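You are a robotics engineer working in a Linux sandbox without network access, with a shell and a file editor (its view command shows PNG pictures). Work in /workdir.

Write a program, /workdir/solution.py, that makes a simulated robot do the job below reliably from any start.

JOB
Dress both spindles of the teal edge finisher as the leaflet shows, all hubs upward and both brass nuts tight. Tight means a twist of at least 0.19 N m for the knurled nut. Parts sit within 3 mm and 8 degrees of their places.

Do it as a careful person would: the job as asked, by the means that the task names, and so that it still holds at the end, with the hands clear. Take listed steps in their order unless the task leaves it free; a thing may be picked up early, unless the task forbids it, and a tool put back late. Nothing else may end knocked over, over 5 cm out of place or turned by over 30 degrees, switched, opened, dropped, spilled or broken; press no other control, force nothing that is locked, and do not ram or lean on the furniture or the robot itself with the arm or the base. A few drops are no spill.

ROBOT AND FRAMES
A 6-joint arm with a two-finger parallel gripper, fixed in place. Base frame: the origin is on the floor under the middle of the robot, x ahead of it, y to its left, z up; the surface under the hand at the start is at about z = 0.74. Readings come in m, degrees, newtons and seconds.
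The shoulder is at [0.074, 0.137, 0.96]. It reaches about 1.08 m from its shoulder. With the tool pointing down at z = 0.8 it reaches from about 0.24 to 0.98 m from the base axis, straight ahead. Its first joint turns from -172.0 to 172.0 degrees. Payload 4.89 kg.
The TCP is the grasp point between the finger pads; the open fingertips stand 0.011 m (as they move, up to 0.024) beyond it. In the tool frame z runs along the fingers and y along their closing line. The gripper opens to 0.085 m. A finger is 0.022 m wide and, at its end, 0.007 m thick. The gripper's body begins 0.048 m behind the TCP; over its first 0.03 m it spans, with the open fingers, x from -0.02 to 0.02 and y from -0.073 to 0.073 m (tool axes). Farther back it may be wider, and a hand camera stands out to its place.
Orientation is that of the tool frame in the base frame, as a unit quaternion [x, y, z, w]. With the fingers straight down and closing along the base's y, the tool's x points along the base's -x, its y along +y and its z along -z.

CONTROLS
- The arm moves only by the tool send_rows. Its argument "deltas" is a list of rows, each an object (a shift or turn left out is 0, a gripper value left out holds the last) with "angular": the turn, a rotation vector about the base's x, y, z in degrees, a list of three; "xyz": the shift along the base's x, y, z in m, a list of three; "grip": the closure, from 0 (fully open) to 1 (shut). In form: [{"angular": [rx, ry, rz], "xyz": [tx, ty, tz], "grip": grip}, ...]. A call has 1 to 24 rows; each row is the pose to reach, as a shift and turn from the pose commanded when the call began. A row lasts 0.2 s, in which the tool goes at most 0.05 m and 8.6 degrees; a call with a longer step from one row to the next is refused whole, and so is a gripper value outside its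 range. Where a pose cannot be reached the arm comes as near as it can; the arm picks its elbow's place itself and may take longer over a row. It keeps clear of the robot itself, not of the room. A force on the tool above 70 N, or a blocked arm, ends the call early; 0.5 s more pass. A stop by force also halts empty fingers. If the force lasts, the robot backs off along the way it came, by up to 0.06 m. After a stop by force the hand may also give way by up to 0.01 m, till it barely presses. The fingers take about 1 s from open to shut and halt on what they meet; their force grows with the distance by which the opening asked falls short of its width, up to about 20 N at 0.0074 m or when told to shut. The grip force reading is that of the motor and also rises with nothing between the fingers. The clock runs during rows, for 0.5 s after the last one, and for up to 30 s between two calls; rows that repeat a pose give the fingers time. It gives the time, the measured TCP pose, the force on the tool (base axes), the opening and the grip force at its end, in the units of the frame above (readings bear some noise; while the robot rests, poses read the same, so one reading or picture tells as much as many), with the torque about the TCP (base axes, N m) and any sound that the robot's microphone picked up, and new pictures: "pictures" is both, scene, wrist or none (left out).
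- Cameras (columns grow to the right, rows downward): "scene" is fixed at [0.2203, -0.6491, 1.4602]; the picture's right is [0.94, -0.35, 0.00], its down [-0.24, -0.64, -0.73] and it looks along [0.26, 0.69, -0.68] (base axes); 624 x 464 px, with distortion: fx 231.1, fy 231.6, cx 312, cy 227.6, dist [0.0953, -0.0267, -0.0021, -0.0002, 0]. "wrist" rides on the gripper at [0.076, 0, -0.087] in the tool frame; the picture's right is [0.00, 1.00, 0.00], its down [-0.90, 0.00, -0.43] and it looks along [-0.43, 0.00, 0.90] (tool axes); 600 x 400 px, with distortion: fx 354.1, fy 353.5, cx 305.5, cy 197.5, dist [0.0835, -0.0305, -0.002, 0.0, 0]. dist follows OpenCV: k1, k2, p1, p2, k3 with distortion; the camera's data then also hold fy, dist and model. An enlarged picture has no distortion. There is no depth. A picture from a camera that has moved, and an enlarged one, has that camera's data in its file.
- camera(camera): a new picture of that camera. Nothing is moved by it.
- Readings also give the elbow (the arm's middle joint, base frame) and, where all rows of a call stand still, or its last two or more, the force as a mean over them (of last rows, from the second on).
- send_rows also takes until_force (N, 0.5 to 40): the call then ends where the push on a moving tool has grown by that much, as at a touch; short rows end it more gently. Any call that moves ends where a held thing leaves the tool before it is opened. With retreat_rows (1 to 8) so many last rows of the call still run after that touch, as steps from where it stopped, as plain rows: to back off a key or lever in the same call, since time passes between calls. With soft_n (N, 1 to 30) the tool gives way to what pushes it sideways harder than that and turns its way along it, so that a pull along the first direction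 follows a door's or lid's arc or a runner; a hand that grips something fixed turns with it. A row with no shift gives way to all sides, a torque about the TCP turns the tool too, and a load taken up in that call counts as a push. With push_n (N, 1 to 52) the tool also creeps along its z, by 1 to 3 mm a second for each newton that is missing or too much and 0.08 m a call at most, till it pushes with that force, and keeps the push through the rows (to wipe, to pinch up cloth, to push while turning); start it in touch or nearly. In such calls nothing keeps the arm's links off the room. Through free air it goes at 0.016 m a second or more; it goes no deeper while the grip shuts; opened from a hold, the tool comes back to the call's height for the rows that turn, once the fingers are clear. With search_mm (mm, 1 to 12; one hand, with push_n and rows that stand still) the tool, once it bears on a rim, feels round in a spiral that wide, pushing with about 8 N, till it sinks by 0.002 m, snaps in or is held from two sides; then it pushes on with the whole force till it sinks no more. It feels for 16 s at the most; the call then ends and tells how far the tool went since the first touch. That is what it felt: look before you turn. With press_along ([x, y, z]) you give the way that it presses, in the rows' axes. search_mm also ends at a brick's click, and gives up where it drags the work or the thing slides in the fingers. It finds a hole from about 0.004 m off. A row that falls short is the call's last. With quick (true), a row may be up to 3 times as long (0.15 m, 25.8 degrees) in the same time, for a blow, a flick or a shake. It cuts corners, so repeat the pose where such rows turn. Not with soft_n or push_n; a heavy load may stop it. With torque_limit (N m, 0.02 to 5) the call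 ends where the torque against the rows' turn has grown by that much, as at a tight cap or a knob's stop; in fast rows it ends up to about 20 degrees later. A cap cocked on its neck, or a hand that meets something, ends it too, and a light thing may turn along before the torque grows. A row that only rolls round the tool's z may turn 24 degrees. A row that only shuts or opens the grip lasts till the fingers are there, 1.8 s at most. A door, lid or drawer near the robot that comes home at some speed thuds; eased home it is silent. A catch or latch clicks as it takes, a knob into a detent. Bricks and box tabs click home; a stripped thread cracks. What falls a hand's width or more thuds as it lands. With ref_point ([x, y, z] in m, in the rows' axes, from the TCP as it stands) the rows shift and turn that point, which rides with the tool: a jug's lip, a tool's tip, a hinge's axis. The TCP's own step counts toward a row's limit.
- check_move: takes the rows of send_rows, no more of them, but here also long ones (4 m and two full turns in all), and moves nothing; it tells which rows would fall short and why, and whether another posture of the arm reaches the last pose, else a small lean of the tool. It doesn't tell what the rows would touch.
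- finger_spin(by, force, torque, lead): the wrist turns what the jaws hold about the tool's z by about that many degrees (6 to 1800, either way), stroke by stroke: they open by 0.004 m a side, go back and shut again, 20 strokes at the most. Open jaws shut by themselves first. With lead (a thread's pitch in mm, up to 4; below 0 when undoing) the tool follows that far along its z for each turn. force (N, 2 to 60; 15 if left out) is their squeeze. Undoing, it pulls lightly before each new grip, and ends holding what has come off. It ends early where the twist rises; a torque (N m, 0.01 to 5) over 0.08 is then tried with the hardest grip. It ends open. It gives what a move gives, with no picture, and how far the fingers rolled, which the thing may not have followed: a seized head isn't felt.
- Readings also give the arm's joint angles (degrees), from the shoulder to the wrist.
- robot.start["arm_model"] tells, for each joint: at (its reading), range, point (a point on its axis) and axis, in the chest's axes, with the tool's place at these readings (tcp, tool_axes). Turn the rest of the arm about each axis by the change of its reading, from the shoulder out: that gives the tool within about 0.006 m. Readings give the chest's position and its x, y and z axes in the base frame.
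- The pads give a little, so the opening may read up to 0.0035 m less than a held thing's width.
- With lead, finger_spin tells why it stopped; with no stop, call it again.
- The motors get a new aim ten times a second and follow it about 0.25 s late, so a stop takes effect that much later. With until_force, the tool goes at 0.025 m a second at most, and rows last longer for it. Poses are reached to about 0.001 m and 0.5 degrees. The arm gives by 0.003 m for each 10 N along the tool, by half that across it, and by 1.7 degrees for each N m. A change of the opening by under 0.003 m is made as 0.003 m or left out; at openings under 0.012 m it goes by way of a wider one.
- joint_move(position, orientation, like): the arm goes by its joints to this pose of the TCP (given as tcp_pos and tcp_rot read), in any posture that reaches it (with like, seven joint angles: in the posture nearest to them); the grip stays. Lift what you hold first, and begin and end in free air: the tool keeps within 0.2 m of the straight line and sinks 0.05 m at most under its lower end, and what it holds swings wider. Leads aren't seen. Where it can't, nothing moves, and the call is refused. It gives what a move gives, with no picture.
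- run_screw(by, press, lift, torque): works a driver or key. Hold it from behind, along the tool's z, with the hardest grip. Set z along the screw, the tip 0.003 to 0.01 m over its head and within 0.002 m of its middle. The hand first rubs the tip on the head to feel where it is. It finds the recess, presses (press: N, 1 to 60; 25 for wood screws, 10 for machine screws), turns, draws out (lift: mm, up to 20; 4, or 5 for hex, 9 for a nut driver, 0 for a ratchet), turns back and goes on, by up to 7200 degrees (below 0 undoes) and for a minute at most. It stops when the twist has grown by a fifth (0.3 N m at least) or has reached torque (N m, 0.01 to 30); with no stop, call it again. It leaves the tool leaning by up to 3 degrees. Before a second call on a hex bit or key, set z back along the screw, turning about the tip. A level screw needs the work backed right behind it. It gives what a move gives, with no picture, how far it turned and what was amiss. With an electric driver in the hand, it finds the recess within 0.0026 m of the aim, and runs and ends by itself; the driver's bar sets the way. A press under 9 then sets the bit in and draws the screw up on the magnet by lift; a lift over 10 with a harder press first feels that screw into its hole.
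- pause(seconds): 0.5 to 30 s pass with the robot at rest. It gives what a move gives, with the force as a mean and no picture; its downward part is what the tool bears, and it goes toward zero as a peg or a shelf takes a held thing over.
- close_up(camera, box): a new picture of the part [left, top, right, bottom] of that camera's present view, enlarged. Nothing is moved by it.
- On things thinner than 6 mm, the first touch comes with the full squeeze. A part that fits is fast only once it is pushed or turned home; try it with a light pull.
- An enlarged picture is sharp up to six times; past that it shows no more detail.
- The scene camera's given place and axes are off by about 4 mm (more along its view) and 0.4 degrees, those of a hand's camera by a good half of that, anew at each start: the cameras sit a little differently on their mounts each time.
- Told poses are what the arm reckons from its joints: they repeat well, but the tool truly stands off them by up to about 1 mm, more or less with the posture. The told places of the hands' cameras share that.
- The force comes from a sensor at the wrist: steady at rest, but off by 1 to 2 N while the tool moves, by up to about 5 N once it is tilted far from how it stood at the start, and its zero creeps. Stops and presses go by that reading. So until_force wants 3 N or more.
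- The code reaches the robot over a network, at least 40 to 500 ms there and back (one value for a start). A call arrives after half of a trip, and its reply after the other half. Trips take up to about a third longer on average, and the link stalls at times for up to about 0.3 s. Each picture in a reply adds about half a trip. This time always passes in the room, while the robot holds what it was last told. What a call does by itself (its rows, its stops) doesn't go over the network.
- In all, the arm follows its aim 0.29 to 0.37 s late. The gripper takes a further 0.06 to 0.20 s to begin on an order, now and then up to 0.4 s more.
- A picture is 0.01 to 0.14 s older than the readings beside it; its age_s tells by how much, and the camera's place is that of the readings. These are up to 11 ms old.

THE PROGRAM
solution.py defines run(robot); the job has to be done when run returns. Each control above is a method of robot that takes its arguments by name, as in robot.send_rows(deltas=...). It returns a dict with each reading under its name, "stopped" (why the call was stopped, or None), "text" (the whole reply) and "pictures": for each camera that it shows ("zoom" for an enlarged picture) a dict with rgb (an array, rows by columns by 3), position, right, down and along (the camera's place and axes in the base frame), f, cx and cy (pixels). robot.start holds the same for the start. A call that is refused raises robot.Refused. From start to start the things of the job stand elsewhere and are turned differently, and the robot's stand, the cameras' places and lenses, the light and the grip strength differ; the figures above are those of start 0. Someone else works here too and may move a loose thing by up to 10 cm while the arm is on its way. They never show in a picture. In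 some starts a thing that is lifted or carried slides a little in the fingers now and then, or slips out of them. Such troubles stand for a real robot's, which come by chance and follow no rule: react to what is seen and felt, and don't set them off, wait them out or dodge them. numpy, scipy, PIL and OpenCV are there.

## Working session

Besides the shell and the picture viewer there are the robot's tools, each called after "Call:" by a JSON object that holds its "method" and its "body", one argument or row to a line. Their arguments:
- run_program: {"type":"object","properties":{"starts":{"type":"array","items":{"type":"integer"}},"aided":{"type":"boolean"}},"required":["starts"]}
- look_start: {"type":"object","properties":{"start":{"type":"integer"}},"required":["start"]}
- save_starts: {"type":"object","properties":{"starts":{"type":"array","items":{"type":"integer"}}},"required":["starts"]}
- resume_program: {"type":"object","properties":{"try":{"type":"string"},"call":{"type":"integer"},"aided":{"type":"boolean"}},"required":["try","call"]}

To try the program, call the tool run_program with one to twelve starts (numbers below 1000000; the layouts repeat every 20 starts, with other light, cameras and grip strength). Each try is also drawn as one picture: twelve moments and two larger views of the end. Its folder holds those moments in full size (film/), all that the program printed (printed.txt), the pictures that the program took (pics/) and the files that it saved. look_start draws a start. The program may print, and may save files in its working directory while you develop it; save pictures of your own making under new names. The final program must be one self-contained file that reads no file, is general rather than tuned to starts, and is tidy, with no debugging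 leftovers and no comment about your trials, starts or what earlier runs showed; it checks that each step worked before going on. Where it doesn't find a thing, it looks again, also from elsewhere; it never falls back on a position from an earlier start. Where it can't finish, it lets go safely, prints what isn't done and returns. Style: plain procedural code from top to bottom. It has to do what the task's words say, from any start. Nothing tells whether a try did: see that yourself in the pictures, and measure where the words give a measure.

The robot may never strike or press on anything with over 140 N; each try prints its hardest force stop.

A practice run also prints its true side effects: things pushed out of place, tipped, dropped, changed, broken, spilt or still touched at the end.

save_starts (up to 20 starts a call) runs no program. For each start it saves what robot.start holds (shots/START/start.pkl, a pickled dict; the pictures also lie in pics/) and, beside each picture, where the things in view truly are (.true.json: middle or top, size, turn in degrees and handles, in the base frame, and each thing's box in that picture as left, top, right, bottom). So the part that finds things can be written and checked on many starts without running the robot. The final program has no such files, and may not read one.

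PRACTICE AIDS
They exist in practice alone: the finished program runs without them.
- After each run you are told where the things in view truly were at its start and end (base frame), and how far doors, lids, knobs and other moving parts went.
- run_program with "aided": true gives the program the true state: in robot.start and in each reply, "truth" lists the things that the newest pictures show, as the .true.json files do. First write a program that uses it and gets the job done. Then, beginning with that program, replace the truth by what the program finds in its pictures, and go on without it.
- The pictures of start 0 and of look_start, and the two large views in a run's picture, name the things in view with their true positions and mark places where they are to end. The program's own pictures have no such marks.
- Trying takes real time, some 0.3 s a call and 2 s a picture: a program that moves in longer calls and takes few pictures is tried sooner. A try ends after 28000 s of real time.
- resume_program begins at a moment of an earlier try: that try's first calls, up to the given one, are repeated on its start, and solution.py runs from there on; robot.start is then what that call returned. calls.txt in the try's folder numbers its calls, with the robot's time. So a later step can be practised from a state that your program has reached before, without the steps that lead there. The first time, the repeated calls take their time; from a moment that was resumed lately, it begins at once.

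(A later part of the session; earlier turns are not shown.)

```bash
cd /workdir; sed -n 1,420p dev/main.py
```

```text
"""Dresses both spindles of the edge finisher as its leaflet shows.

Lengths are in m and angles in degrees, in the base frame. The hand's pose is
[x, y, z, yaw, tilt, bank]: at yaw 0 the fingers close along y and the camera is on the
robot's side; a positive tilt points the fingers ahead, a positive bank to the left.
"""
import re
from collections import namedtuple
from itertools import combinations, product
from types import SimpleNamespace

import cv2
import numpy as np
from scipy.ndimage import gaussian_filter1d, maximum_filter1d
from scipy.optimize import least_squares, minimize
from scipy.spatial.transform import Rotation

# radius, disc: of the widest piece; hub: radius where it is gripped;
# grip: height of the fingertips over the part's underside.
Part = namedtuple('Part', 'radius disc hub height grip colour')
PARTS = {
    'flange': Part(0.024, 0.004, 0.014, 0.014, 0.0055, 'steel'),
    'bristle wheel': Part(0.050, 0.018, 0.018, 0.030, 0.0195, 'dark'),
    'burnisher': Part(0.024, 0.028, 0.024, 0.028, 0.0120, 'red'),
    'cotton wheel': Part(0.050, 0.016, 0.018, 0.028, 0.0175, 'yellow'),
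    'felt wheel': Part(0.045, 0.014, 0.018, 0.026, 0.0155, 'white'),
    'spacer': Part(0.013, 0.012, 0.013, 0.012, 0.0015, 'blue'),
    'nut': Part(0.017, 0.016, 0.017, 0.016, 0.0030, 'yellow'),
}
STEPS = [('flange', 'left'), ('flange', 'right'), ('bristle wheel', 'left'), ('burnisher', 'left'),
         ('cotton wheel', 'right'), ('felt wheel', 'right'), ('spacer', 'right'),
         ('nut', 'left'), ('nut', 'right')]
HEX_BORE, ROUND_BORE = 0.00635, 0.005235    # from the middle to the wall
BOSS_RADIUS, BOSS_HEIGHT = 0.0105, 0.005    # of the boss on a nut's underside
NUT_TWIST, NUT_PITCH = 0.25, 1.5            # N m, mm

# width: of what is gripped; slack: how much too high the hand may stop; slide: a shift before the fingers close;
# rest: tilt and bank for setting the part down; level: whether it then stands upright.
Grasp = namedtuple('Grasp', 'pose width opening slack slide rest level')

# The finisher; heights are over the table.
HOUSING_HALF = np.array([0.060, 0.138])
HOUSING_TOP, COLLAR_LEVEL, FIRST_SEAT = 0.050, 0.0525, 0.062
COLLAR_RADIUS, TIP_RADIUS, SPINDLE_GAP = 0.0238, 0.00396, 0.150
TIP = {'left': 0.149, 'right': 0.157}
THREAD, NUT_LEAD_IN = 0.019, 0.0055         # how far under the tip the hexagon begins, and a nut first rests

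# The robot.
FULL_OPENING, PALM = 0.0852, 0.048
SHOULDER = np.array([0.06, 0.0, 0.96])
ARM_LENGTH, ARM_FOLDED, ARM_OFFSET, WRIST_LINK, HAND_LENGTH = 0.805, 0.320, 0.127, 0.100, 0.242
CARRY, HIGH, SURVEY = 0.225, 0.295, 0.380   # heights of the TCP over the table
TILTS = (-62, -45, -30, -20, -10, 0, 10, 20, 27, 33, 39, 45, 56)
PINCH_BANK, PINCH_OPENING = 52, 0.040       # for taking a wheel by its edge
PUSH = 0.060                                # how far a part is pushed when it cannot be taken
UP = np.array([0.0, 0.0, 1.0])

# The map of the table, and colours against the table's own:
# log brightness, log red/green, log blue/green, spread of brightness, spread of hue.
CELL = 0.002
CORNER = np.array([0.2, -0.8])
GRID = CORNER + CELL * np.stack(np.mgrid[0:520, 0:750], -1)
COLOURS = {
    'table': (0.0, 0.0, 0.0, 0.25, 0.025),
    'steel': (-0.1, -0.07, 0.12, 0.3, 0.04),
    'white': (0.3, -0.03, 0.07, 0.08, 0.03),
    'dark': (-1.1, 0.06, 0.05, 0.3, 0.07),
    'yellow': (-0.3, 0.15, -0.8, 0.4, 0.2),
    'red': (-0.85, 0.36, 0.0, 0.3, 0.12),
    'blue': (-0.5, -0.4, 0.62, 0.4, 0.17),
    'teal': (-0.35, -0.64, 0.15, 0.4, 0.14),
    'wood': (0.0, 0.2, -0.17, 0.3, 0.07),
}


class Setback(Exception):
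    """A step did not work."""


class Missing(Setback):
    """A whole search did not turn up a part."""


# ---------------------------------------------------------------- moving

def pose_at(xy, z, yaw, tilt=0, bank=0):
    return np.array([xy[0], xy[1], z, yaw, tilt, bank], float)


def orientation(yaw, tilt=0, bank=0):
    return Rotation.from_euler('ZYX', [yaw, 180 - tilt, -bank], degrees=True)


def direction(angle):
    return np.stack([np.cos(np.radians(angle)), np.sin(np.radians(angle))], -1)


def unit(vector):
    return vector / np.linalg.norm(vector)


def wrap(angle, period):
    return (angle + period / 2) % period - period / 2


def bearing(xy):
    return np.degrees(np.arctan2(xy[1] - SHOULDER[1], xy[0] - SHOULDER[0]))


def finger_reach(opening):
    """How far the fingertips stand beyond the TCP."""
    return np.interp(opening, [0, 0.013, 0.0255, 0.0384, 0.0516, 0.0684, 0.0852],
                     [0.0243, 0.0247, 0.0243, 0.0233, 0.0211, 0.0173, 0.0113])


def wrist_joint(pose):
    """Where the forearm ends at this pose, and how far that is from the shoulder."""
    axis = orientation(*pose[3:]).apply([0, 0, 1])
    centre = pose[:3] - HAND_LENGTH * axis - SHOULDER
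    swing = np.arcsin(ARM_OFFSET / max(np.hypot(*centre[:2]), ARM_OFFSET))
    sideways = np.r_[direction(np.degrees(np.arctan2(centre[1], centre[0]) - swing) + 90), 0]
    joint = centre + WRIST_LINK * unit(np.cross(sideways, axis))
    return SHOULDER + joint, np.linalg.norm(joint - ARM_OFFSET * sideways)


def in_reach(pose):
    return wrist_joint(pose)[1] < ARM_LENGTH


def take_over_pose(job):
    """Takes the measured pose for the commanded one."""
    job.rotation = Rotation.from_quat(job.reading['tcp_rot'])
    yaw, pitch, bank = (job.rotation * orientation(0).inv()).as_euler('ZYX', degrees=True)
    rough = job.reading['joint angles'][0] - job.reading['joint angles'][-1]
    job.pose = np.r_[job.reading['tcp_pos'], rough + wrap(yaw - rough, 360), -pitch, bank]


def move(job, goal, step=0.04, touch=None):
    """Goes straight to a pose. Returns False if a touch of so many newtons ended the move."""
    start, way = job.pose, goal - job.pose
    count = int(np.ceil(max(np.linalg.norm(way[:3]) / step, np.linalg.norm(way[3:]) / 7, 1)))
    poses = [*np.linspace(start, goal, count + 1)[1:], goal]
    guard = {'until_force': touch} if touch else {}
    for first in range(0, len(poses), 24):
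        batch = poses[first:first + 24]
        rows = [{'xyz': (pose[:3] - job.pose[:3]).tolist(),
                 'angular': (orientation(*pose[3:]) * job.rotation.inv()).as_rotvec(degrees=True).tolist()}
                for pose in batch]
        job.reading = job.robot.send_rows(deltas=rows, **guard)
        job.pose = batch[-1]
        reached, stopped = np.array(job.reading['tcp_pos']), job.reading['stopped']
        touched = bool(touch and stopped and 'as much as was asked' in stopped)
        if touched:
            job.pose = start + way * ((reached - start[:3]) @ way[:3]) / (way[:3] @ way[:3])
        elif stopped or np.linalg.norm(reached - job.pose[:3]) > 0.005:
            take_over_pose(job)
            raise Setback(stopped or 'the arm fell short of a pose')
        job.rotation = orientation(*job.pose[3:])
        if touched:
            return False
    return True


def move_to_height(job, z, **how):
    return move(job, np.r_[job.pose[:2], z, job.pose[3:]], **how)


def rise(job):
    if job.pose[2] < job.table + job.carry - 0.001:
        move_to_height(job, job.table + job.carry, step=0.025)


def pulled_into_reach(pose):
    pose = pose.copy()
    while not in_reach(pose) and np.linalg.norm(pose[:2] - SHOULDER[:2]) > 0.4:
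        pose[:2] -= 0.005 * direction(bearing(pose))
    return pose


def overhead(job, pose):
    return np.r_[pose[:2], job.table + job.carry, pose[3:]]


def travel(job, pose):
    """Goes over a pose at carrying height; with the hand upright where the direct way is out of reach."""
    goal = overhead(job, pose)
    if not all(in_reach(waypoint) for waypoint in np.linspace(job.pose, goal, 12)[1:-1]):
        for end in (job.pose, goal):
            move(job, pulled_into_reach(pose_at(end, end[2], end[3])))
    move(job, goal)


def set_opening(job, opening):
    closure = float(np.clip(1 - opening / FULL_OPENING, 0, 1))
    job.reading = job.robot.send_rows(deltas=[{'grip': closure}])


def holds(job, width):
    return -0.005 < job.reading['gripper_width'] - width < 0.012 and job.reading['grasp_force'] > 5


# ---------------------------------------------------------------- the hand's camera

def as_view(picture):
    return SimpleNamespace(
        rgb=picture['rgb'].astype(np.float32), position=np.array(picture['position']),
        axes=np.array([picture['right'], picture['down'], picture['along']]),
        focal=np.array([picture['f'], picture.get('fy', picture['f'])]),
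        centre=np.array([picture['cx'], picture['cy']]), dist=picture.get('dist', np.zeros(5)))


def corrected(view, error):
    """The view with its camera shifted and turned, in its own axes, by the mount's error."""
    return SimpleNamespace(**{**vars(view), 'position': view.position + error[:3] @ view.axes,
                              'axes': Rotation.from_rotvec(error[3:]).as_matrix() @ view.axes})


def project(view, points):
    local = (points - view.position) @ view.axes.T
    x, y = local[..., 0] / local[..., 2], local[..., 1] / local[..., 2]
    k1, k2, p1, p2, k3 = view.dist
    r2 = x * x + y * y
    radial = 1 + r2 * (k1 + r2 * (k2 + r2 * k3))
    return view.centre + view.focal * np.stack([x * radial + 2 * p1 * x * y + p2 * (r2 + 2 * x * x),
                                                y * radial + 2 * p2 * x * y + p1 * (r2 + 2 * y * y)], -1)


def sample(view, points):
    """The picture's colours at a grid of points in the room."""
    pixels = np.clip(project(view, points), -1, 9999).astype(np.float32)
    return cv2.remap(view.rgb, pixels[..., 0], pixels[..., 1], cv2.INTER_LINEAR, borderMode=cv2.BORDER_REPLICATE)


def along_sight(view, point, z):
    """The point at height z that the camera sees in the same place."""
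    return view.position + (point - view.position) * (z - view.position[2]) / (point[2] - view.position[2])


def wide_picture(job):
    return job.robot.camera(camera='wrist')['pictures']['wrist']


def close_view(job, point, radius):
    """An enlarged picture of what lies within that radius of a point."""
    tool = Rotation.from_quat(job.reading['tcp_rot'])
    camera = corrected(SimpleNamespace(**{
        **vars(job.camera), 'position': job.reading['tcp_pos'] + tool.apply(job.camera.position),
        'axes': tool.apply(job.camera.axes)}), job.camera_error)
    size = np.array(camera.rgb.shape[1::-1])
    half = size / size[1] * np.clip(camera.focal[0] * radius / np.linalg.norm(point - camera.position), 34, 190)
    middle = np.clip(project(camera, point), half, size - half)
    box = [int(edge) for edge in np.r_[middle - half, middle + half]]
    return corrected(as_view(job.robot.close_up(camera='wrist', box=box)['pictures']['zoom']), job.camera_error)


# ---------------------------------------------------------------- outlines in enlarged pictures

def circle(radius):
    normals = direction(np.arange(0, 360, 6))
    return SimpleNamespace(points=radius * normals, normals=normals, spins=[0])


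def hexagon(apothem):
    """A hexagon with a corner on its x axis."""
    angles = np.repeat(np.arange(30, 360, 60), 9)
    along = np.tile(np.linspace(-0.45, 0.45, 9), 6)[:, None]
    return SimpleNamespace(points=apothem * (direction(angles) + along * direction(angles + 90)),
                           normals=direction(angles), spins=np.arange(-30, 30, 4))


def bore(kind):
    return circle(ROUND_BORE) if kind == 'nut' else hexagon(HEX_BORE)


def in_room(face, flat, origin=1):
    """Puts flat points on a face [x, y, z, yaw, pitch, spin]; with origin 0, flat directions."""
    axes = Rotation.from_euler('ZYZ', face[3:], degrees=True).as_matrix()
    return origin * face[:3] + flat @ axes[:, :2].T


def edge_map(image, blur):
    """For each pixel a complex number: how clear an edge is there, up to 1, at twice its normal's angle."""
    dx, dy = np.gradient(cv2.GaussianBlur(np.sqrt(image + 4), (0, 0), blur), axis=(0, 1))
    energy = (dx * dx + dy * dy).sum(2)
    return ((dx + 1j * dy) ** 2).sum(2) / (energy + 6 * np.median(energy) + 1e-5)


def search_outline(view, outline, face, reach):
    """Slides and spins an outline within a face's plane. Returns the best face and its match, up to 1."""
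    pixel = 0.00015
    slack = int(reach / pixel)
    half = slack + int(np.linalg.norm(outline.points, axis=1).max() / pixel) + 2
    image = sample(view, in_room(face, pixel * np.stack(np.mgrid[-half:half + 1, -half:half + 1], -1)))
    edges, best, best_match = edge_map(image, 1.3), face, -1
    for spin in outline.spins:
        turn = complex(*direction(spin))
        match = np.zeros((2 * slack + 1, 2 * slack + 1))
        for point, normal in zip(outline.points @ [1, 1j] * turn / pixel, outline.normals @ [1, 1j] * turn):
            i, j = half - slack + round(point.real), half - slack + round(point.imag)
            match += (edges[i:i + 2 * slack + 1, j:j + 2 * slack + 1] / normal ** 2).real / len(outline.points)
        if match.max() > best_match:
            shift = pixel * (np.array(np.unravel_index(match.argmax(), match.shape)) - slack)
            best, best_match = np.r_[in_room(face, shift), face[3:5], face[5] + spin], match.max()
    return best, best_match


def best_outline(view, outline, reach, faces):
    return max((search_outline(view, outline, face, reach) for face in faces), key=lambda found: found[1])


def fit_outline(view, outline, face, rise_by=0.0, pitch_by=0.0):
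    """Fits an outline to the edges near it; its height and pitch may change by about so much.

    Returns the face and the share of the outline that lies on an edge.
    """
    freedom = np.array([0.01, 0.01, rise_by, 0, pitch_by, 20 * (len(outline.spins) > 1)])
    tangents = outline.normals @ [[0, 1], [-1, 0]]
    guess, change = face, np.zeros(6)
    for span in (0.0009, 0.0006, 0.0004):
        points, normals, along = in_room(face, outline.points), *(
            in_room(face, flat, 0) for flat in (outline.normals, tangents))
        steps = np.arange(-span - 0.0003, span + 0.0003, 0.00002)
        lines = points[:, None] + normals[:, None] * steps[:, None]
        profile = sum(sample(view, lines + shift * along[:, None]) for shift in np.linspace(-4e-4, 4e-4, 7))
        slope = np.linalg.norm(gaussian_filter1d(profile, 4, axis=1, order=1), axis=2)
        crests = slope * (slope == maximum_filter1d(slope, 7, axis=1)) * (abs(steps) <= span)
        outermost = ((crests >= 0.4 * crests.max(1)[:, None]) * np.arange(len(steps))).argmax(1)
        found = project(view, lines[np.arange(len(lines)), outermost])
        across = (project(view, points + 1e-4 * along) - project(view, points)) @ [[0, 1], [-1, 0]]
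        across /= np.linalg.norm(across, axis=1)[:, None]

        def misfit(trial):
            model = project(view, in_room(guess + freedom * trial, outline.points))
            return np.r_[((model - found) * across).sum(1), trial]

        solution = least_squares(misfit, change, loss='cauchy', f_scale=1.0)
        change = solution.x
        face = guess + freedom * change
    tolerance = max(1.3, 0.00015 * view.focal[0] / np.linalg.norm(face[:3] - view.position))
    return face, np.mean(abs(solution.fun[:-6]) < tolerance)


def measure_flat(job, entry, reach):
    """Looks for a listed part's bore from above and renews its entry. Returns whether it lies flat there."""
    top, outline = np.r_[entry.xy, entry.floor + PARTS[entry.kind].height], bore(entry.kind)
    view = close_view(job, top, reach + 0.009)
    face, match = search_outline(view, outline, np.r_[top, 0, 0, 0], reach)
    face, share = fit_outline(view, outline, face)
    if match < 0.55 or share < 0.6:
        return False
    entry.xy, entry.spin = face[:2], face[5]
    return True


# ---------------------------------------------------------------- the pose of a part that has fallen

def cylinders(kind):
    """A part's cylinders as (radius, lower end, upper end) about its middle, the widest first."""
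    part = PARTS[kind]
    bottom, top = -part.height / 2, part.height / 2
    if kind == 'nut':
        return [(part.radius, bottom + BOSS_HEIGHT, top), (BOSS_RADIUS, bottom, bottom + BOSS_HEIGHT)]
    if part.hub == part.radius:
        return [(part.radius, bottom, top)]
    return [(part.radius, bottom, bottom + part.disc), (part.hub, bottom + part.disc, top)]


def leaning(lean, towards):
    return np.r_[np.sin(np.radians(lean)) * direction(towards), np.cos(np.radians(lean))]


def resting_height(kind, axis):
    """How far a part's middle lies over its lowest point."""
    return max(radius * np.hypot(*axis[:2]) - end * axis[2] for radius, *ends in cylinders(kind) for end in ends)


def visible_edges(kind, axis, sight):
    """Short strokes, about a part's middle, along the edges that show from the direction of sight."""
    facing, side = axis @ sight, unit(np.cross(axis, sight))
    front, face = np.cross(side, axis), np.copysign(PARTS[kind].height / 2, facing)
    around = direction(np.interp(range(41), [0, 2, 14, 16, 40], [-90, -90, 90, 90, 450]))
    depth = np.interp(range(41), [0, 2, 14, 16], [0, 1, 1, 0])
    widest, *disc_ends = cylinders(kind)[0]
    strokes = []
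    for radius, low, high in [*cylinders(kind), (ROUND_BORE if kind == 'nut' else 1.05 * HEX_BORE, face, face)]:
        level = low + (high - low) * (depth if facing < 0 else 1 - depth)
        to_disc = (np.mean(disc_ends) - level) / facing
        passes = np.linalg.norm(radius * around + np.outer(to_disc, [front @ sight, 0]), axis=1)
        shown = (to_disc < 0) | (passes > widest - 1e-4)
        line = radius * around @ [front, side] + np.outer(level, axis)
        strokes.append(np.stack([line[:-1], line[1:]], 1)[shown[:-1] & shown[1:]])
    return np.concatenate(strokes)


def edge_match(views, kind, middles, axis):
    """How well a part fits the views' edges at each of some nearby places; parallel lines count for nothing."""
    middle, total = middles.mean(0), 0
    for view in views:
        ends = project(view, middle + visible_edges(kind, axis, unit(view.position - middle)))
        strokes = (ends[:, 1] - ends[:, 0]) @ [1j, 1]
        weights, normals = np.sqrt(abs(strokes)), -np.exp(2j * np.angle(strokes))
        template = weights * (normals - np.average(normals, weights=weights)) / weights.sum()
        pixels = ends.mean(1) + (project(view, middles) - project(view, middle))[:, None]
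        edges = cv2.remap(view.edges, pixels.astype(np.float32), None, cv2.INTER_LINEAR)
        total = total + edges[..., 0] @ template.real + edges[..., 1] @ template.imag
    return total / len(views)


def fit_pose(views, kind, xy, floors):
    """Tries every lean on these floors near a place and refines the best. Returns match, middle and axis."""
    places = np.r_[xy, 0] + 0.002 * np.mgrid[-12:13, -12:13, :1].reshape(3, -1).T
    guesses = []
    for lean in range(0, 181, 10):
        for towards in np.linspace(0, 360, int(36 * np.sin(np.radians(lean))) + 1, endpoint=False):
            for floor in floors:
                middles = places + (floor + resting_height(kind, leaning(lean, towards))) * UP
                match = edge_match(views, kind, middles, leaning(lean, towards))
                guesses.append((match.max(), *middles[match.argmax()], lean, towards))

    def misfit(pose):
```

```bash
cd /workdir; sed -n 420,820p dev/main.py
```

```text
    def misfit(pose):
        sunk = min(floors) + resting_height(kind, leaning(*pose[3:])) - pose[2]
        return 40 * max(sunk - 0.002, 0) - edge_match(views, kind, pose[None, :3], leaning(*pose[3:]))[0]

    steps = np.vstack([np.zeros(5), np.diag([0.002, 0.002, 0.003, 6, 10])])
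    best = min((minimize(misfit, guess, method='Nelder-Mead',
                         options={'initial_simplex': guess + steps, 'xatol': 0.1, 'fatol': 0.001})
                for guess in np.array(sorted(guesses)[-15:])[:, 1:]), key=lambda fit: fit.fun)
    return -best.fun, best.x[:3], leaning(*best.x[3:])


def with_edges(view, point):
    millimetre = 0.001 * view.focal[0] / np.linalg.norm(view.position - point)
    edges = edge_map(view.rgb, max(0.8, 0.35 * millimetre))
    view.edges = cv2.GaussianBlur(np.dstack([edges.real, edges.imag]), (0, 0), 0.7 * millimetre)
    return view


# ---------------------------------------------------------------- the map of the table

def disc_kernel(inner, outer):
    count = int(outer / CELL) + 1
    distance = CELL * np.hypot(*np.mgrid[-count:count + 1, -count:count + 1])
    return ((distance >= inner) & (distance <= outer)).astype(np.uint8)


def share_around(mask, seen, inner, outer):
    """For each cell, the share of a ring around it that the mask covers."""
    kernel = disc_kernel(inner, outer) / disc_kernel(inner, outer).sum()
    covered, visible = (cv2.filter2D(layer.astype(np.float32), -1, kernel) for layer in (mask, seen))
    return covered / np.maximum(visible, 0.75)


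def distance_from(xy):
    return np.hypot(GRID[..., 0] - xy[0], GRID[..., 1] - xy[1])


def cells(points):
    index = np.round((points[..., :2] - CORNER) / CELL).astype(int)
    return tuple(np.moveaxis(np.clip(index, 0, np.array(GRID.shape[:2]) - 1), -1, 0))


def on_housing(job, xy, margin=0.0):
    middle = (job.spindles['left'] + job.spindles['right']) / 2
    local = (xy - middle) @ direction(job.facing + np.array([0, 90])).T
    return (abs(local) < HOUSING_HALF + margin).all(-1)


def within_range(xy):
    return abs(np.linalg.norm(xy - SHOULDER[:2], axis=-1) - 0.72) < 0.44


def colour_chart(job, picture):
    """Sorts the map's cells by their colour in a picture that was taken with the fingers open."""
    view, level = corrected(as_view(picture), job.camera_error), job.table + 0.015
    points = np.dstack([GRID, np.full(GRID.shape[:2], level)])
    local, pixels = (points - view.position) @ view.axes.T, project(view, points)
    seen = local[..., 2] > 0.7 * np.linalg.norm(local, axis=2)
    seen &= ((pixels > 1) & (pixels < np.array(view.rgb.shape[1::-1]) - 2)).all(2)
    seen &= (local[..., 1] < 0.14 * local[..., 2]) | (abs(local[..., 0]) < 0.3 * local[..., 2])
    view.rgb = cv2.GaussianBlur(view.rgb, (0, 0), 0.8)
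    red, green, blue = np.moveaxis(np.log(cv2.GaussianBlur(sample(view, points), (0, 0), 0.7) + 6), 2, 0)
    tone = np.dstack([(red + green + blue) / 3, red - green, blue - green])
    tone -= np.median(tone[seen & (tone[..., 2] < 0) & (abs(tone[..., 1]) < 0.15)], 0)
    plain = (seen & (np.hypot(tone[..., 1], tone[..., 2]) < 0.05) & (abs(tone[..., 0]) < 0.6)).astype(np.float32)
    shade = cv2.GaussianBlur(np.dstack([tone * plain[..., None], plain]), (0, 0), 20)
    tone -= shade[..., :3] / (shade[..., 3:] + 0.002)
    costs = [((tone[..., 0] - light) / spread) ** 2 + ((tone[..., 1:] - np.float32(hue)) ** 2).sum(2) / tint ** 2
             + 2 * np.log(spread * tint * tint) for light, *hue, spread, tint in COLOURS.values()]
    nearest = np.argmin(costs, 0)
    masks = {name: seen & (nearest == index) for index, name in enumerate(COLOURS)}
    return SimpleNamespace(picture=picture, view=view, level=level, seen=seen, tone=tone, masks=masks)


def peaks(score, spacing):
    """The places and heights of a map's highest peaks."""
    found = []
    while score.max() > 0.25 and len(found) < 16:
        xy = GRID[np.unravel_index(score.argmax(), score.shape)]
        found.append((xy, float(score.max())))
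        score = score * (distance_from(xy) > spacing)
    return found


def round_patches(chart, colour, ground, inner, radius):
    """Round patches of a colour that lie on the ground mask, as (point, score) pairs."""
    own = chart.masks[colour] | chart.masks['white'] & (colour == 'steel')
    around = share_around(1.0 * ground - own, chart.seen, radius + 0.005, radius + 0.015)
    score = cv2.GaussianBlur(share_around(own, chart.seen, inner, radius - 0.002) * around, (0, 0), 1.5)
    return [(np.r_[xy, chart.level], height) for xy, height in peaks(score, 2 * radius)]


def note_leaflet(job, chart):
    """Marks large white areas as the leaflet's board."""
    contours, _ = cv2.findContours(chart.masks['white'].astype(np.uint8), cv2.RETR_EXTERNAL, cv2.CHAIN_APPROX_SIMPLE)
    for contour in contours:
        if cv2.contourArea(contour) * CELL ** 2 > 0.012:
            cv2.fillConvexPoly(job.leaflet, cv2.convexHull(contour), 1)


def loose_part(kind, xy, floor, score, settled=False):
    """An entry for the list. A settled part is known to stand upright; floor is where its underside then is."""
    return SimpleNamespace(kind=kind, xy=xy, floor=floor, axis=UP, spin=0, score=score, settled=settled,
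                           misses=0, tried=[])


def trust(entry):
    """How well an entry's colour and shape fitted, less the close looks that did not find it."""
    return entry.score - 0.25 * entry.misses


def middle_of(entry):
    return np.r_[entry.xy, entry.floor + PARTS[entry.kind].height / 2]


def on_tip(job, entry):
    return entry.floor > job.table + 0.12


def note_parts(job, chart):
    """Adds the loose parts that a chart shows to the list, or renews their entries."""
    ground = chart.masks['table'] | chart.masks['teal'] & on_housing(job, GRID, 0.05)
    for kind in {kind for kind, _ in job.to_do}:
        part = PARTS[kind]
        inner = part.hub + 0.008 if 'wheel' in kind else 0.007
        for point, score in round_patches(chart, part.colour, ground, inner, part.radius):
            floor = job.table + HOUSING_TOP
            if not on_housing(job, along_sight(chart.view, point, floor + 0.7 * part.disc)[:2]):
                floor = job.table
            xy = along_sight(chart.view, point, floor + 0.7 * part.disc)[:2]
            sight = np.array([along_sight(chart.view, point, job.table + z)[:2] for z in np.arange(0.05, 0.17, 0.01)])
            on_spindle = any(np.linalg.norm(sight - spindle, axis=1).min() < 0.015 for spindle in job.spindles.values())
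            in_wall = floor == job.table and on_housing(job, xy, part.radius / 2)
            if on_spindle or in_wall or job.leaflet[cells(xy)] or not within_range(xy):
                continue
            entry = next((old for old in job.loose
                          if old.kind == kind and np.linalg.norm(old.xy - xy) < part.radius + 0.015), None)
            if entry is None:
                job.loose.append(loose_part(kind, xy, floor, score))
            elif score > entry.score - 0.2:
                entry.xy, entry.floor, entry.score = xy, floor, max(score, entry.score)


def note_changes(job, kind, charts):
    """Lists the places that look otherwise than at first: a part that has fallen may not show its own colour."""
    radius, changed, seen = PARTS[kind].radius, 0, 0
    for chart, picture in zip(charts, job.first_pictures):
        difference = (chart.tone - colour_chart(job, picture).tone) / [0.2, 0.06, 0.06]
        changed, seen = changed + chart.seen * (np.linalg.norm(difference, axis=2) > 1), seen + chart.seen
    change = changed / np.maximum(seen, 1)
    for entry in job.loose:
        if trust(entry) > 0.6 and change[cells(entry.xy)] > 0.5:
            change[distance_from(entry.xy) < PARTS[entry.kind].radius + 0.008] = 0
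    for side, spindle in job.spindles.items():
        change[distance_from(spindle) < max((PARTS[other].radius + 0.01 for other in job.dressed[side]), default=0)] = 0
    change[~within_range(GRID)] = 0
    for xy, score in peaks(share_around(change, seen > 0, 0, 0.8 * radius), 2 * radius):
        job.loose.append(loose_part(kind, xy, job.table, 0.25 + 0.3 * score))


def forget_gone_parts(job, chart):
    """Drops the entries whose place a chart shows bare."""
    for entry in list(job.loose):
        part, bare = PARTS[entry.kind], chart.masks['table'] | chart.masks['teal'] & (entry.floor > job.table + 0.02)
        place = along_sight(chart.view, np.r_[entry.xy, entry.floor + 0.7 * part.disc], chart.level)
        if bare[distance_from(place) < part.radius].mean() > 0.8:
            job.loose = [other for other in job.loose if other is not entry]


def sweep(job, attempt):
    """Charts the table from above; each attempt looks from other places."""
    yaw, shift = [(0, 0), (45, 0.07), (-45, -0.07)][attempt % 3]
    rise(job)
    set_opening(job, FULL_OPENING)
    move(job, pulled_into_reach(pose_at(job.pose, job.table + SURVEY, job.pose[3])))
    charts = []
    for row, (x, tilt) in enumerate([(0.37, 0), (0.57, 0), (0.73, 10)]):
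        for y in [-0.33, -0.04, 0.25][::(-1) ** row]:
            move(job, pulled_into_reach(pose_at((x, y + shift), job.table + SURVEY, yaw, tilt)))
            charts.append(colour_chart(job, wide_picture(job)))
    return charts


def list_parts(job, charts):
    for chart in charts:
        note_parts(job, chart)
    for chart in charts:
        forget_gone_parts(job, chart)


def look_around(job, kind, attempt):
    """Renews the list when a part of this kind has gone astray; it may also hang on a spindle's tip."""
    charts = sweep(job, attempt)
    list_parts(job, charts)
    if attempt == 0:
        note_changes(job, kind, charts)
        list_parts(job, charts)
        job.loose += [loose_part(kind, xy, job.table + TIP[side], 0.4) for side, xy in job.spindles.items()]


def height_map(job, leave_out=None):
    """How high things stand on each cell; 0 where the table is free."""
    heights = job.leaflet * (job.table + np.minimum(1.4 * CELL * np.cumsum(job.leaflet, 0) + 0.015, 0.27))
    blocks = [(on_housing(job, GRID), job.table + HOUSING_TOP + 0.003)]
    for side, spindle in job.spindles.items():
        distance, top = distance_from(spindle), job.table + FIRST_SEAT
        lug = spindle + 0.48 * (spindle - job.spindles['left' if side == 'right' else 'right'])
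        blocks += [(distance < 0.008, job.table + TIP[side]), (distance < COLLAR_RADIUS, top),
                   (distance_from(lug) < 0.016, job.table + 0.01)]
        for part in (PARTS[kind] for kind in job.dressed[side]):
            blocks += [(distance < part.radius, top + part.disc), (distance < part.hub, top + part.height)]
            top += part.height
    for entry in job.loose:
        if trust(entry) > 0.55 and (leave_out is None or np.linalg.norm(entry.xy - leave_out) > 0.025):
            part, distance = PARTS[entry.kind], distance_from(entry.xy) - 0.004
            blocks += [(distance < part.radius, entry.floor + part.disc),
                       (distance < part.hub, entry.floor + part.height)]
    for mask, top in blocks:
        heights[mask] = np.maximum(heights[mask], top)
    return heights.astype(np.float32)


def room_map(free):
    return CELL * cv2.distanceTransform(free.astype(np.uint8), cv2.DIST_L2, 5)


def free_spots(job):
    """Some roomy places, the best first, well within the stretch of table that the things stand on."""
    room = room_map(height_map(job) == 0)
    inside = np.minimum(GRID - job.bounds[0], job.bounds[1] - GRID).min(2)
    reach = distance_from(SHOULDER)
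    merit = np.minimum(room, 0.11) + 0.2 * np.minimum(inside, 0.08) - 0.1 * (distance_from(job.pose) + reach)
    merit[(inside < 0) | (room < 0.06) | (reach < 0.42) | (reach > 0.8)] = -1
    spots = []
    while len(spots) < 5 and merit.max() > -1:
        spots.append(GRID[np.unravel_index(merit.argmax(), merit.shape)])
        merit[distance_from(spots[-1]) < 0.08] = -1
    if not spots:
        raise Setback('there is no free place on the table')
    return spots


# ---------------------------------------------------------------- finding the finisher

def find_spindles(job, charts):
    """Takes the best pair of steel collars on teal for the spindles."""
    pairs = []
    for chart in charts:
        collars = [(along_sight(chart.view, point, job.table + COLLAR_LEVEL)[:2], score) for point, score
                   in round_patches(chart, 'steel', chart.masks['teal'], 0.005, COLLAR_RADIUS + 0.002)]
        pairs += [(a[1] + b[1], a[0], b[0]) for a, b in combinations(collars, 2)
                  if abs(np.linalg.norm(a[0] - b[0]) - SPINDLE_GAP) < 0.012 and not job.leaflet[cells(a[0])]]
    if not pairs:
        raise Setback('the finisher is not to be seen')
    _, *best = max(pairs, key=lambda pair: pair[0])
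    set_spindles(job, *sorted(best, key=lambda xy: -xy[1]))


def set_spindles(job, left, right):
    job.spindles = {'left': left, 'right': right}
    job.facing = np.degrees(np.arctan2(right[0] - left[0], left[1] - right[1]))


def feel_table(job):
    """Measures the table's height by a light touch."""
    spot = free_spots(job)[0]
    move(job, pose_at(spot, job.table + CARRY, bearing(spot)))
    move_to_height(job, job.table + 0.08, step=0.02)
    if move_to_height(job, job.table - 0.01, step=0.003, touch=4):
        raise Setback('no table under the hand')
    height = job.pose[2] - finger_reach(job.reading['gripper_width'])
    rise(job)
    if abs(height - job.table) > 0.012:
        raise Setback('something lies on the place for feeling the table')
    job.table = height


def sight_spindles(job, twist):
    """Measures each spindle's collar from above and its tip from three sides, just where a held part will be."""
    sightings = []
    for index, (side, xy) in enumerate(job.spindles.items()):
        collar = (COLLAR_LEVEL, COLLAR_RADIUS, 0.05, 0.28, (0.0003, 0.002))
        tip = (TIP[side], TIP_RADIUS, 0, 0.013, (0.00015, 0.0003))
        for turn, (level, radius, ahead, above, doubt) in [(0, collar), (-100, tip), (0, tip), (100, tip)]:
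            centre, yaw = np.r_[xy, job.table + level], bearing(xy) + turn + twist
            move(job, pulled_into_reach(pose_at(xy + ahead * direction(yaw), centre[2] + above, yaw)), step=0.025)
            view = close_view(job, centre, radius + 0.012)
            face, match = best_outline(view, circle(radius), 0.012, [
                np.r_[along_sight(view, centre, z), 0, 0, 0] for z in centre[2] + np.linspace(-0.009, 0.009, 7)])
            face, _ = fit_outline(view, circle(radius), face, rise_by=0.005)
            if match > 0.4:
                sightings.append((view, index, centre[2], view.axes @ (face[:3] - view.position), doubt))
        rise(job)
    return sightings


def calibrate(job, attempt):
    """Solves for the spindles' exact places and the error of the camera's mount."""
    job.camera_error = np.zeros(6)
    sightings = sight_spindles(job, 20 * attempt)

    def misfit(unknown):
        errors = [unknown[:3] / 0.002, unknown[3:6] / 0.003]
        for view, index, level, seen, (across, along) in sightings:
            camera, ray = corrected(view, unknown[:6]), unit(seen)
            error = camera.axes @ (np.r_[unknown[6 + 2 * index:8 + 2 * index], level] - camera.position) - seen
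            errors.append((error - (error @ ray) * ray) / across + (error @ ray) * ray / along)
        return np.concatenate(errors)

    solution = least_squares(misfit, np.r_[np.zeros(6), job.spindles['left'], job.spindles['right']],
                             x_scale=0.001, loss='soft_l1')
    left, right = solution.x[6:8], solution.x[8:]
    agreeing = (abs(solution.fun[6:]).reshape(-1, 3) < 5).all(1).sum()
    if agreeing < 7 or abs(np.linalg.norm(left - right) - SPINDLE_GAP) > 0.002:
        raise Setback('the spindles are not seen well')
    job.camera_error = solution.x[:6]
    set_spindles(job, left, right)


def get_bearings(job):
    for attempt in range(3):
        try:
            charts = sweep(job, attempt)
            job.first_pictures = job.first_pictures or [chart.picture for chart in charts]
            for chart in charts:
                note_leaflet(job, chart)
            find_spindles(job, charts)
            list_parts(job, charts)
            for entry in job.loose:
                entry.settled = True
            places = [*job.spindles.values(), *(entry.xy for entry in job.loose if trust(entry) > 0.7)]
            job.bounds = np.min(places, 0), np.max(places, 0)
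            feel_table(job)
            calibrate(job, attempt)
            return
        except Setback as setback:
            print('Looking again:', setback)
    raise Setback('the finisher could not be located')


# ---------------------------------------------------------------- picking up

def hand_points(opening):
    """Points on the underside of the fingers, the camera and the wrist, in the tool frame."""
    tip, half = finger_reach(opening), opening / 2
    outline = [(0.011, half, tip), (0.011, half + 0.007, tip), (0.012, half + 0.012, tip - 0.02),
               (0.018, half + 0.024, tip - 0.032), (0.02, half + 0.035, tip - 0.045), (0.02, 0.073, -PALM),
               (0.02, 0.045, -PALM), (0.02, 0.015, -PALM)]
    points = [(a * x, b * y, z) for x, y, z in outline for a in (-1, 0, 1) for b in (-1, 1)]
    points += [(x, y, -0.08) for x in (-0.06, -0.045, 0.05, 0.065, 0.08, 0.092) for y in (-0.018, 0, 0.018)]
    points += [(*np.interp(back, [0.075, 0.14, 0.19], [0.04, 0.05, 0.07]) * direction(angle), -back)
               for back in np.arange(0.075, 0.32, 0.02) for angle in range(0, 360, 15)]
    return np.array(points)


def surroundings(job, opening, leave_out=None):
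    """The hand's shape, and the height map widened by some margins, each with the cost of entering it."""
    heights = height_map(job, leave_out)
    margins = [(cv2.dilate(heights, disc_kernel(0, margin)), penalty) for margin, penalty
               in ((0.002, 3000), (0.005, 300), (0.008, 60), (0.012, 15), (0.02, 10))]
    forearm = np.array([[*radius * way, -0.065] for radius in (0.025, 0.06) for way in direction(range(0, 360, 30))])
    return hand_points(opening), forearm, margins


def pose_cost(job, around, pose):
    """What a pose costs by nearness to other things and to the robot's base; infinite if it is out of reach."""
    hand, forearm, margins = around
    joint, stretch = wrist_joint(pose)
    if stretch > ARM_LENGTH or joint[2] < job.table + 0.09 or not in_reach(overhead(job, pose)):
        return np.inf
    points = np.vstack([pose[:3] + orientation(*pose[3:]).apply(hand), joint + forearm])
    under = cells(points)
    folded = 40 * np.hypot(*pose[4:]) * max(ARM_FOLDED - np.linalg.norm(joint[:2] - SHOULDER[:2]), 0)
    return folded + sum(penalty for layer, penalty in margins if (layer[under] > points[:, 2]).any())


def least_crowded(job, options, opening, leave_out=None):
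    """Of (cost, pose, ...) options, the cheapest once the pose's own cost is added."""
    around = surroundings(job, opening, leave_out)
    return min(((cost + pose_cost(job, around, pose), pose, *more) for cost, pose, *more in options),
               key=lambda plan: plan[0])


def measure_fallen(job, entry):
    """Looks at a listed part from three sides and renews its entry, however it lies. Returns whether it is there."""
    part, point, views = PARTS[entry.kind], np.r_[entry.xy, entry.floor + 0.02], []
    for turn in np.array([-110, 0, 110]) + [-35, 0, 35][entry.misses % 3]:
        yaws = bearing(entry.xy) + turn * np.array([1, 0.75, 0.5, 0])
        _, pose = least_crowded(job, [
            (40 * rank, pulled_into_reach(pose_at(entry.xy - 0.06 * direction(yaw), job.table + job.carry, yaw)))
            for rank, yaw in enumerate(yaws)], FULL_OPENING)
        travel(job, pose)
        views.append(with_edges(close_view(job, point, part.radius + 0.045), point))
    others = [other.xy for other in job.loose if other.kind != entry.kind and trust(other) > 0.7]
    if on_tip(job, entry):
        floors = entry.floor - np.arange(0, part.radius + 0.005, 0.005)
    else:
        floors, others = job.table + np.array([0, 0.017, HOUSING_TOP]), [*others, *job.spindles.values()]
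    match, middle, axis = fit_pose(views, entry.kind, entry.xy, floors)
    if match < 0.26 or any(np.linalg.norm(xy - middle[:2]) < 0.015 for xy in others):
        return False
```

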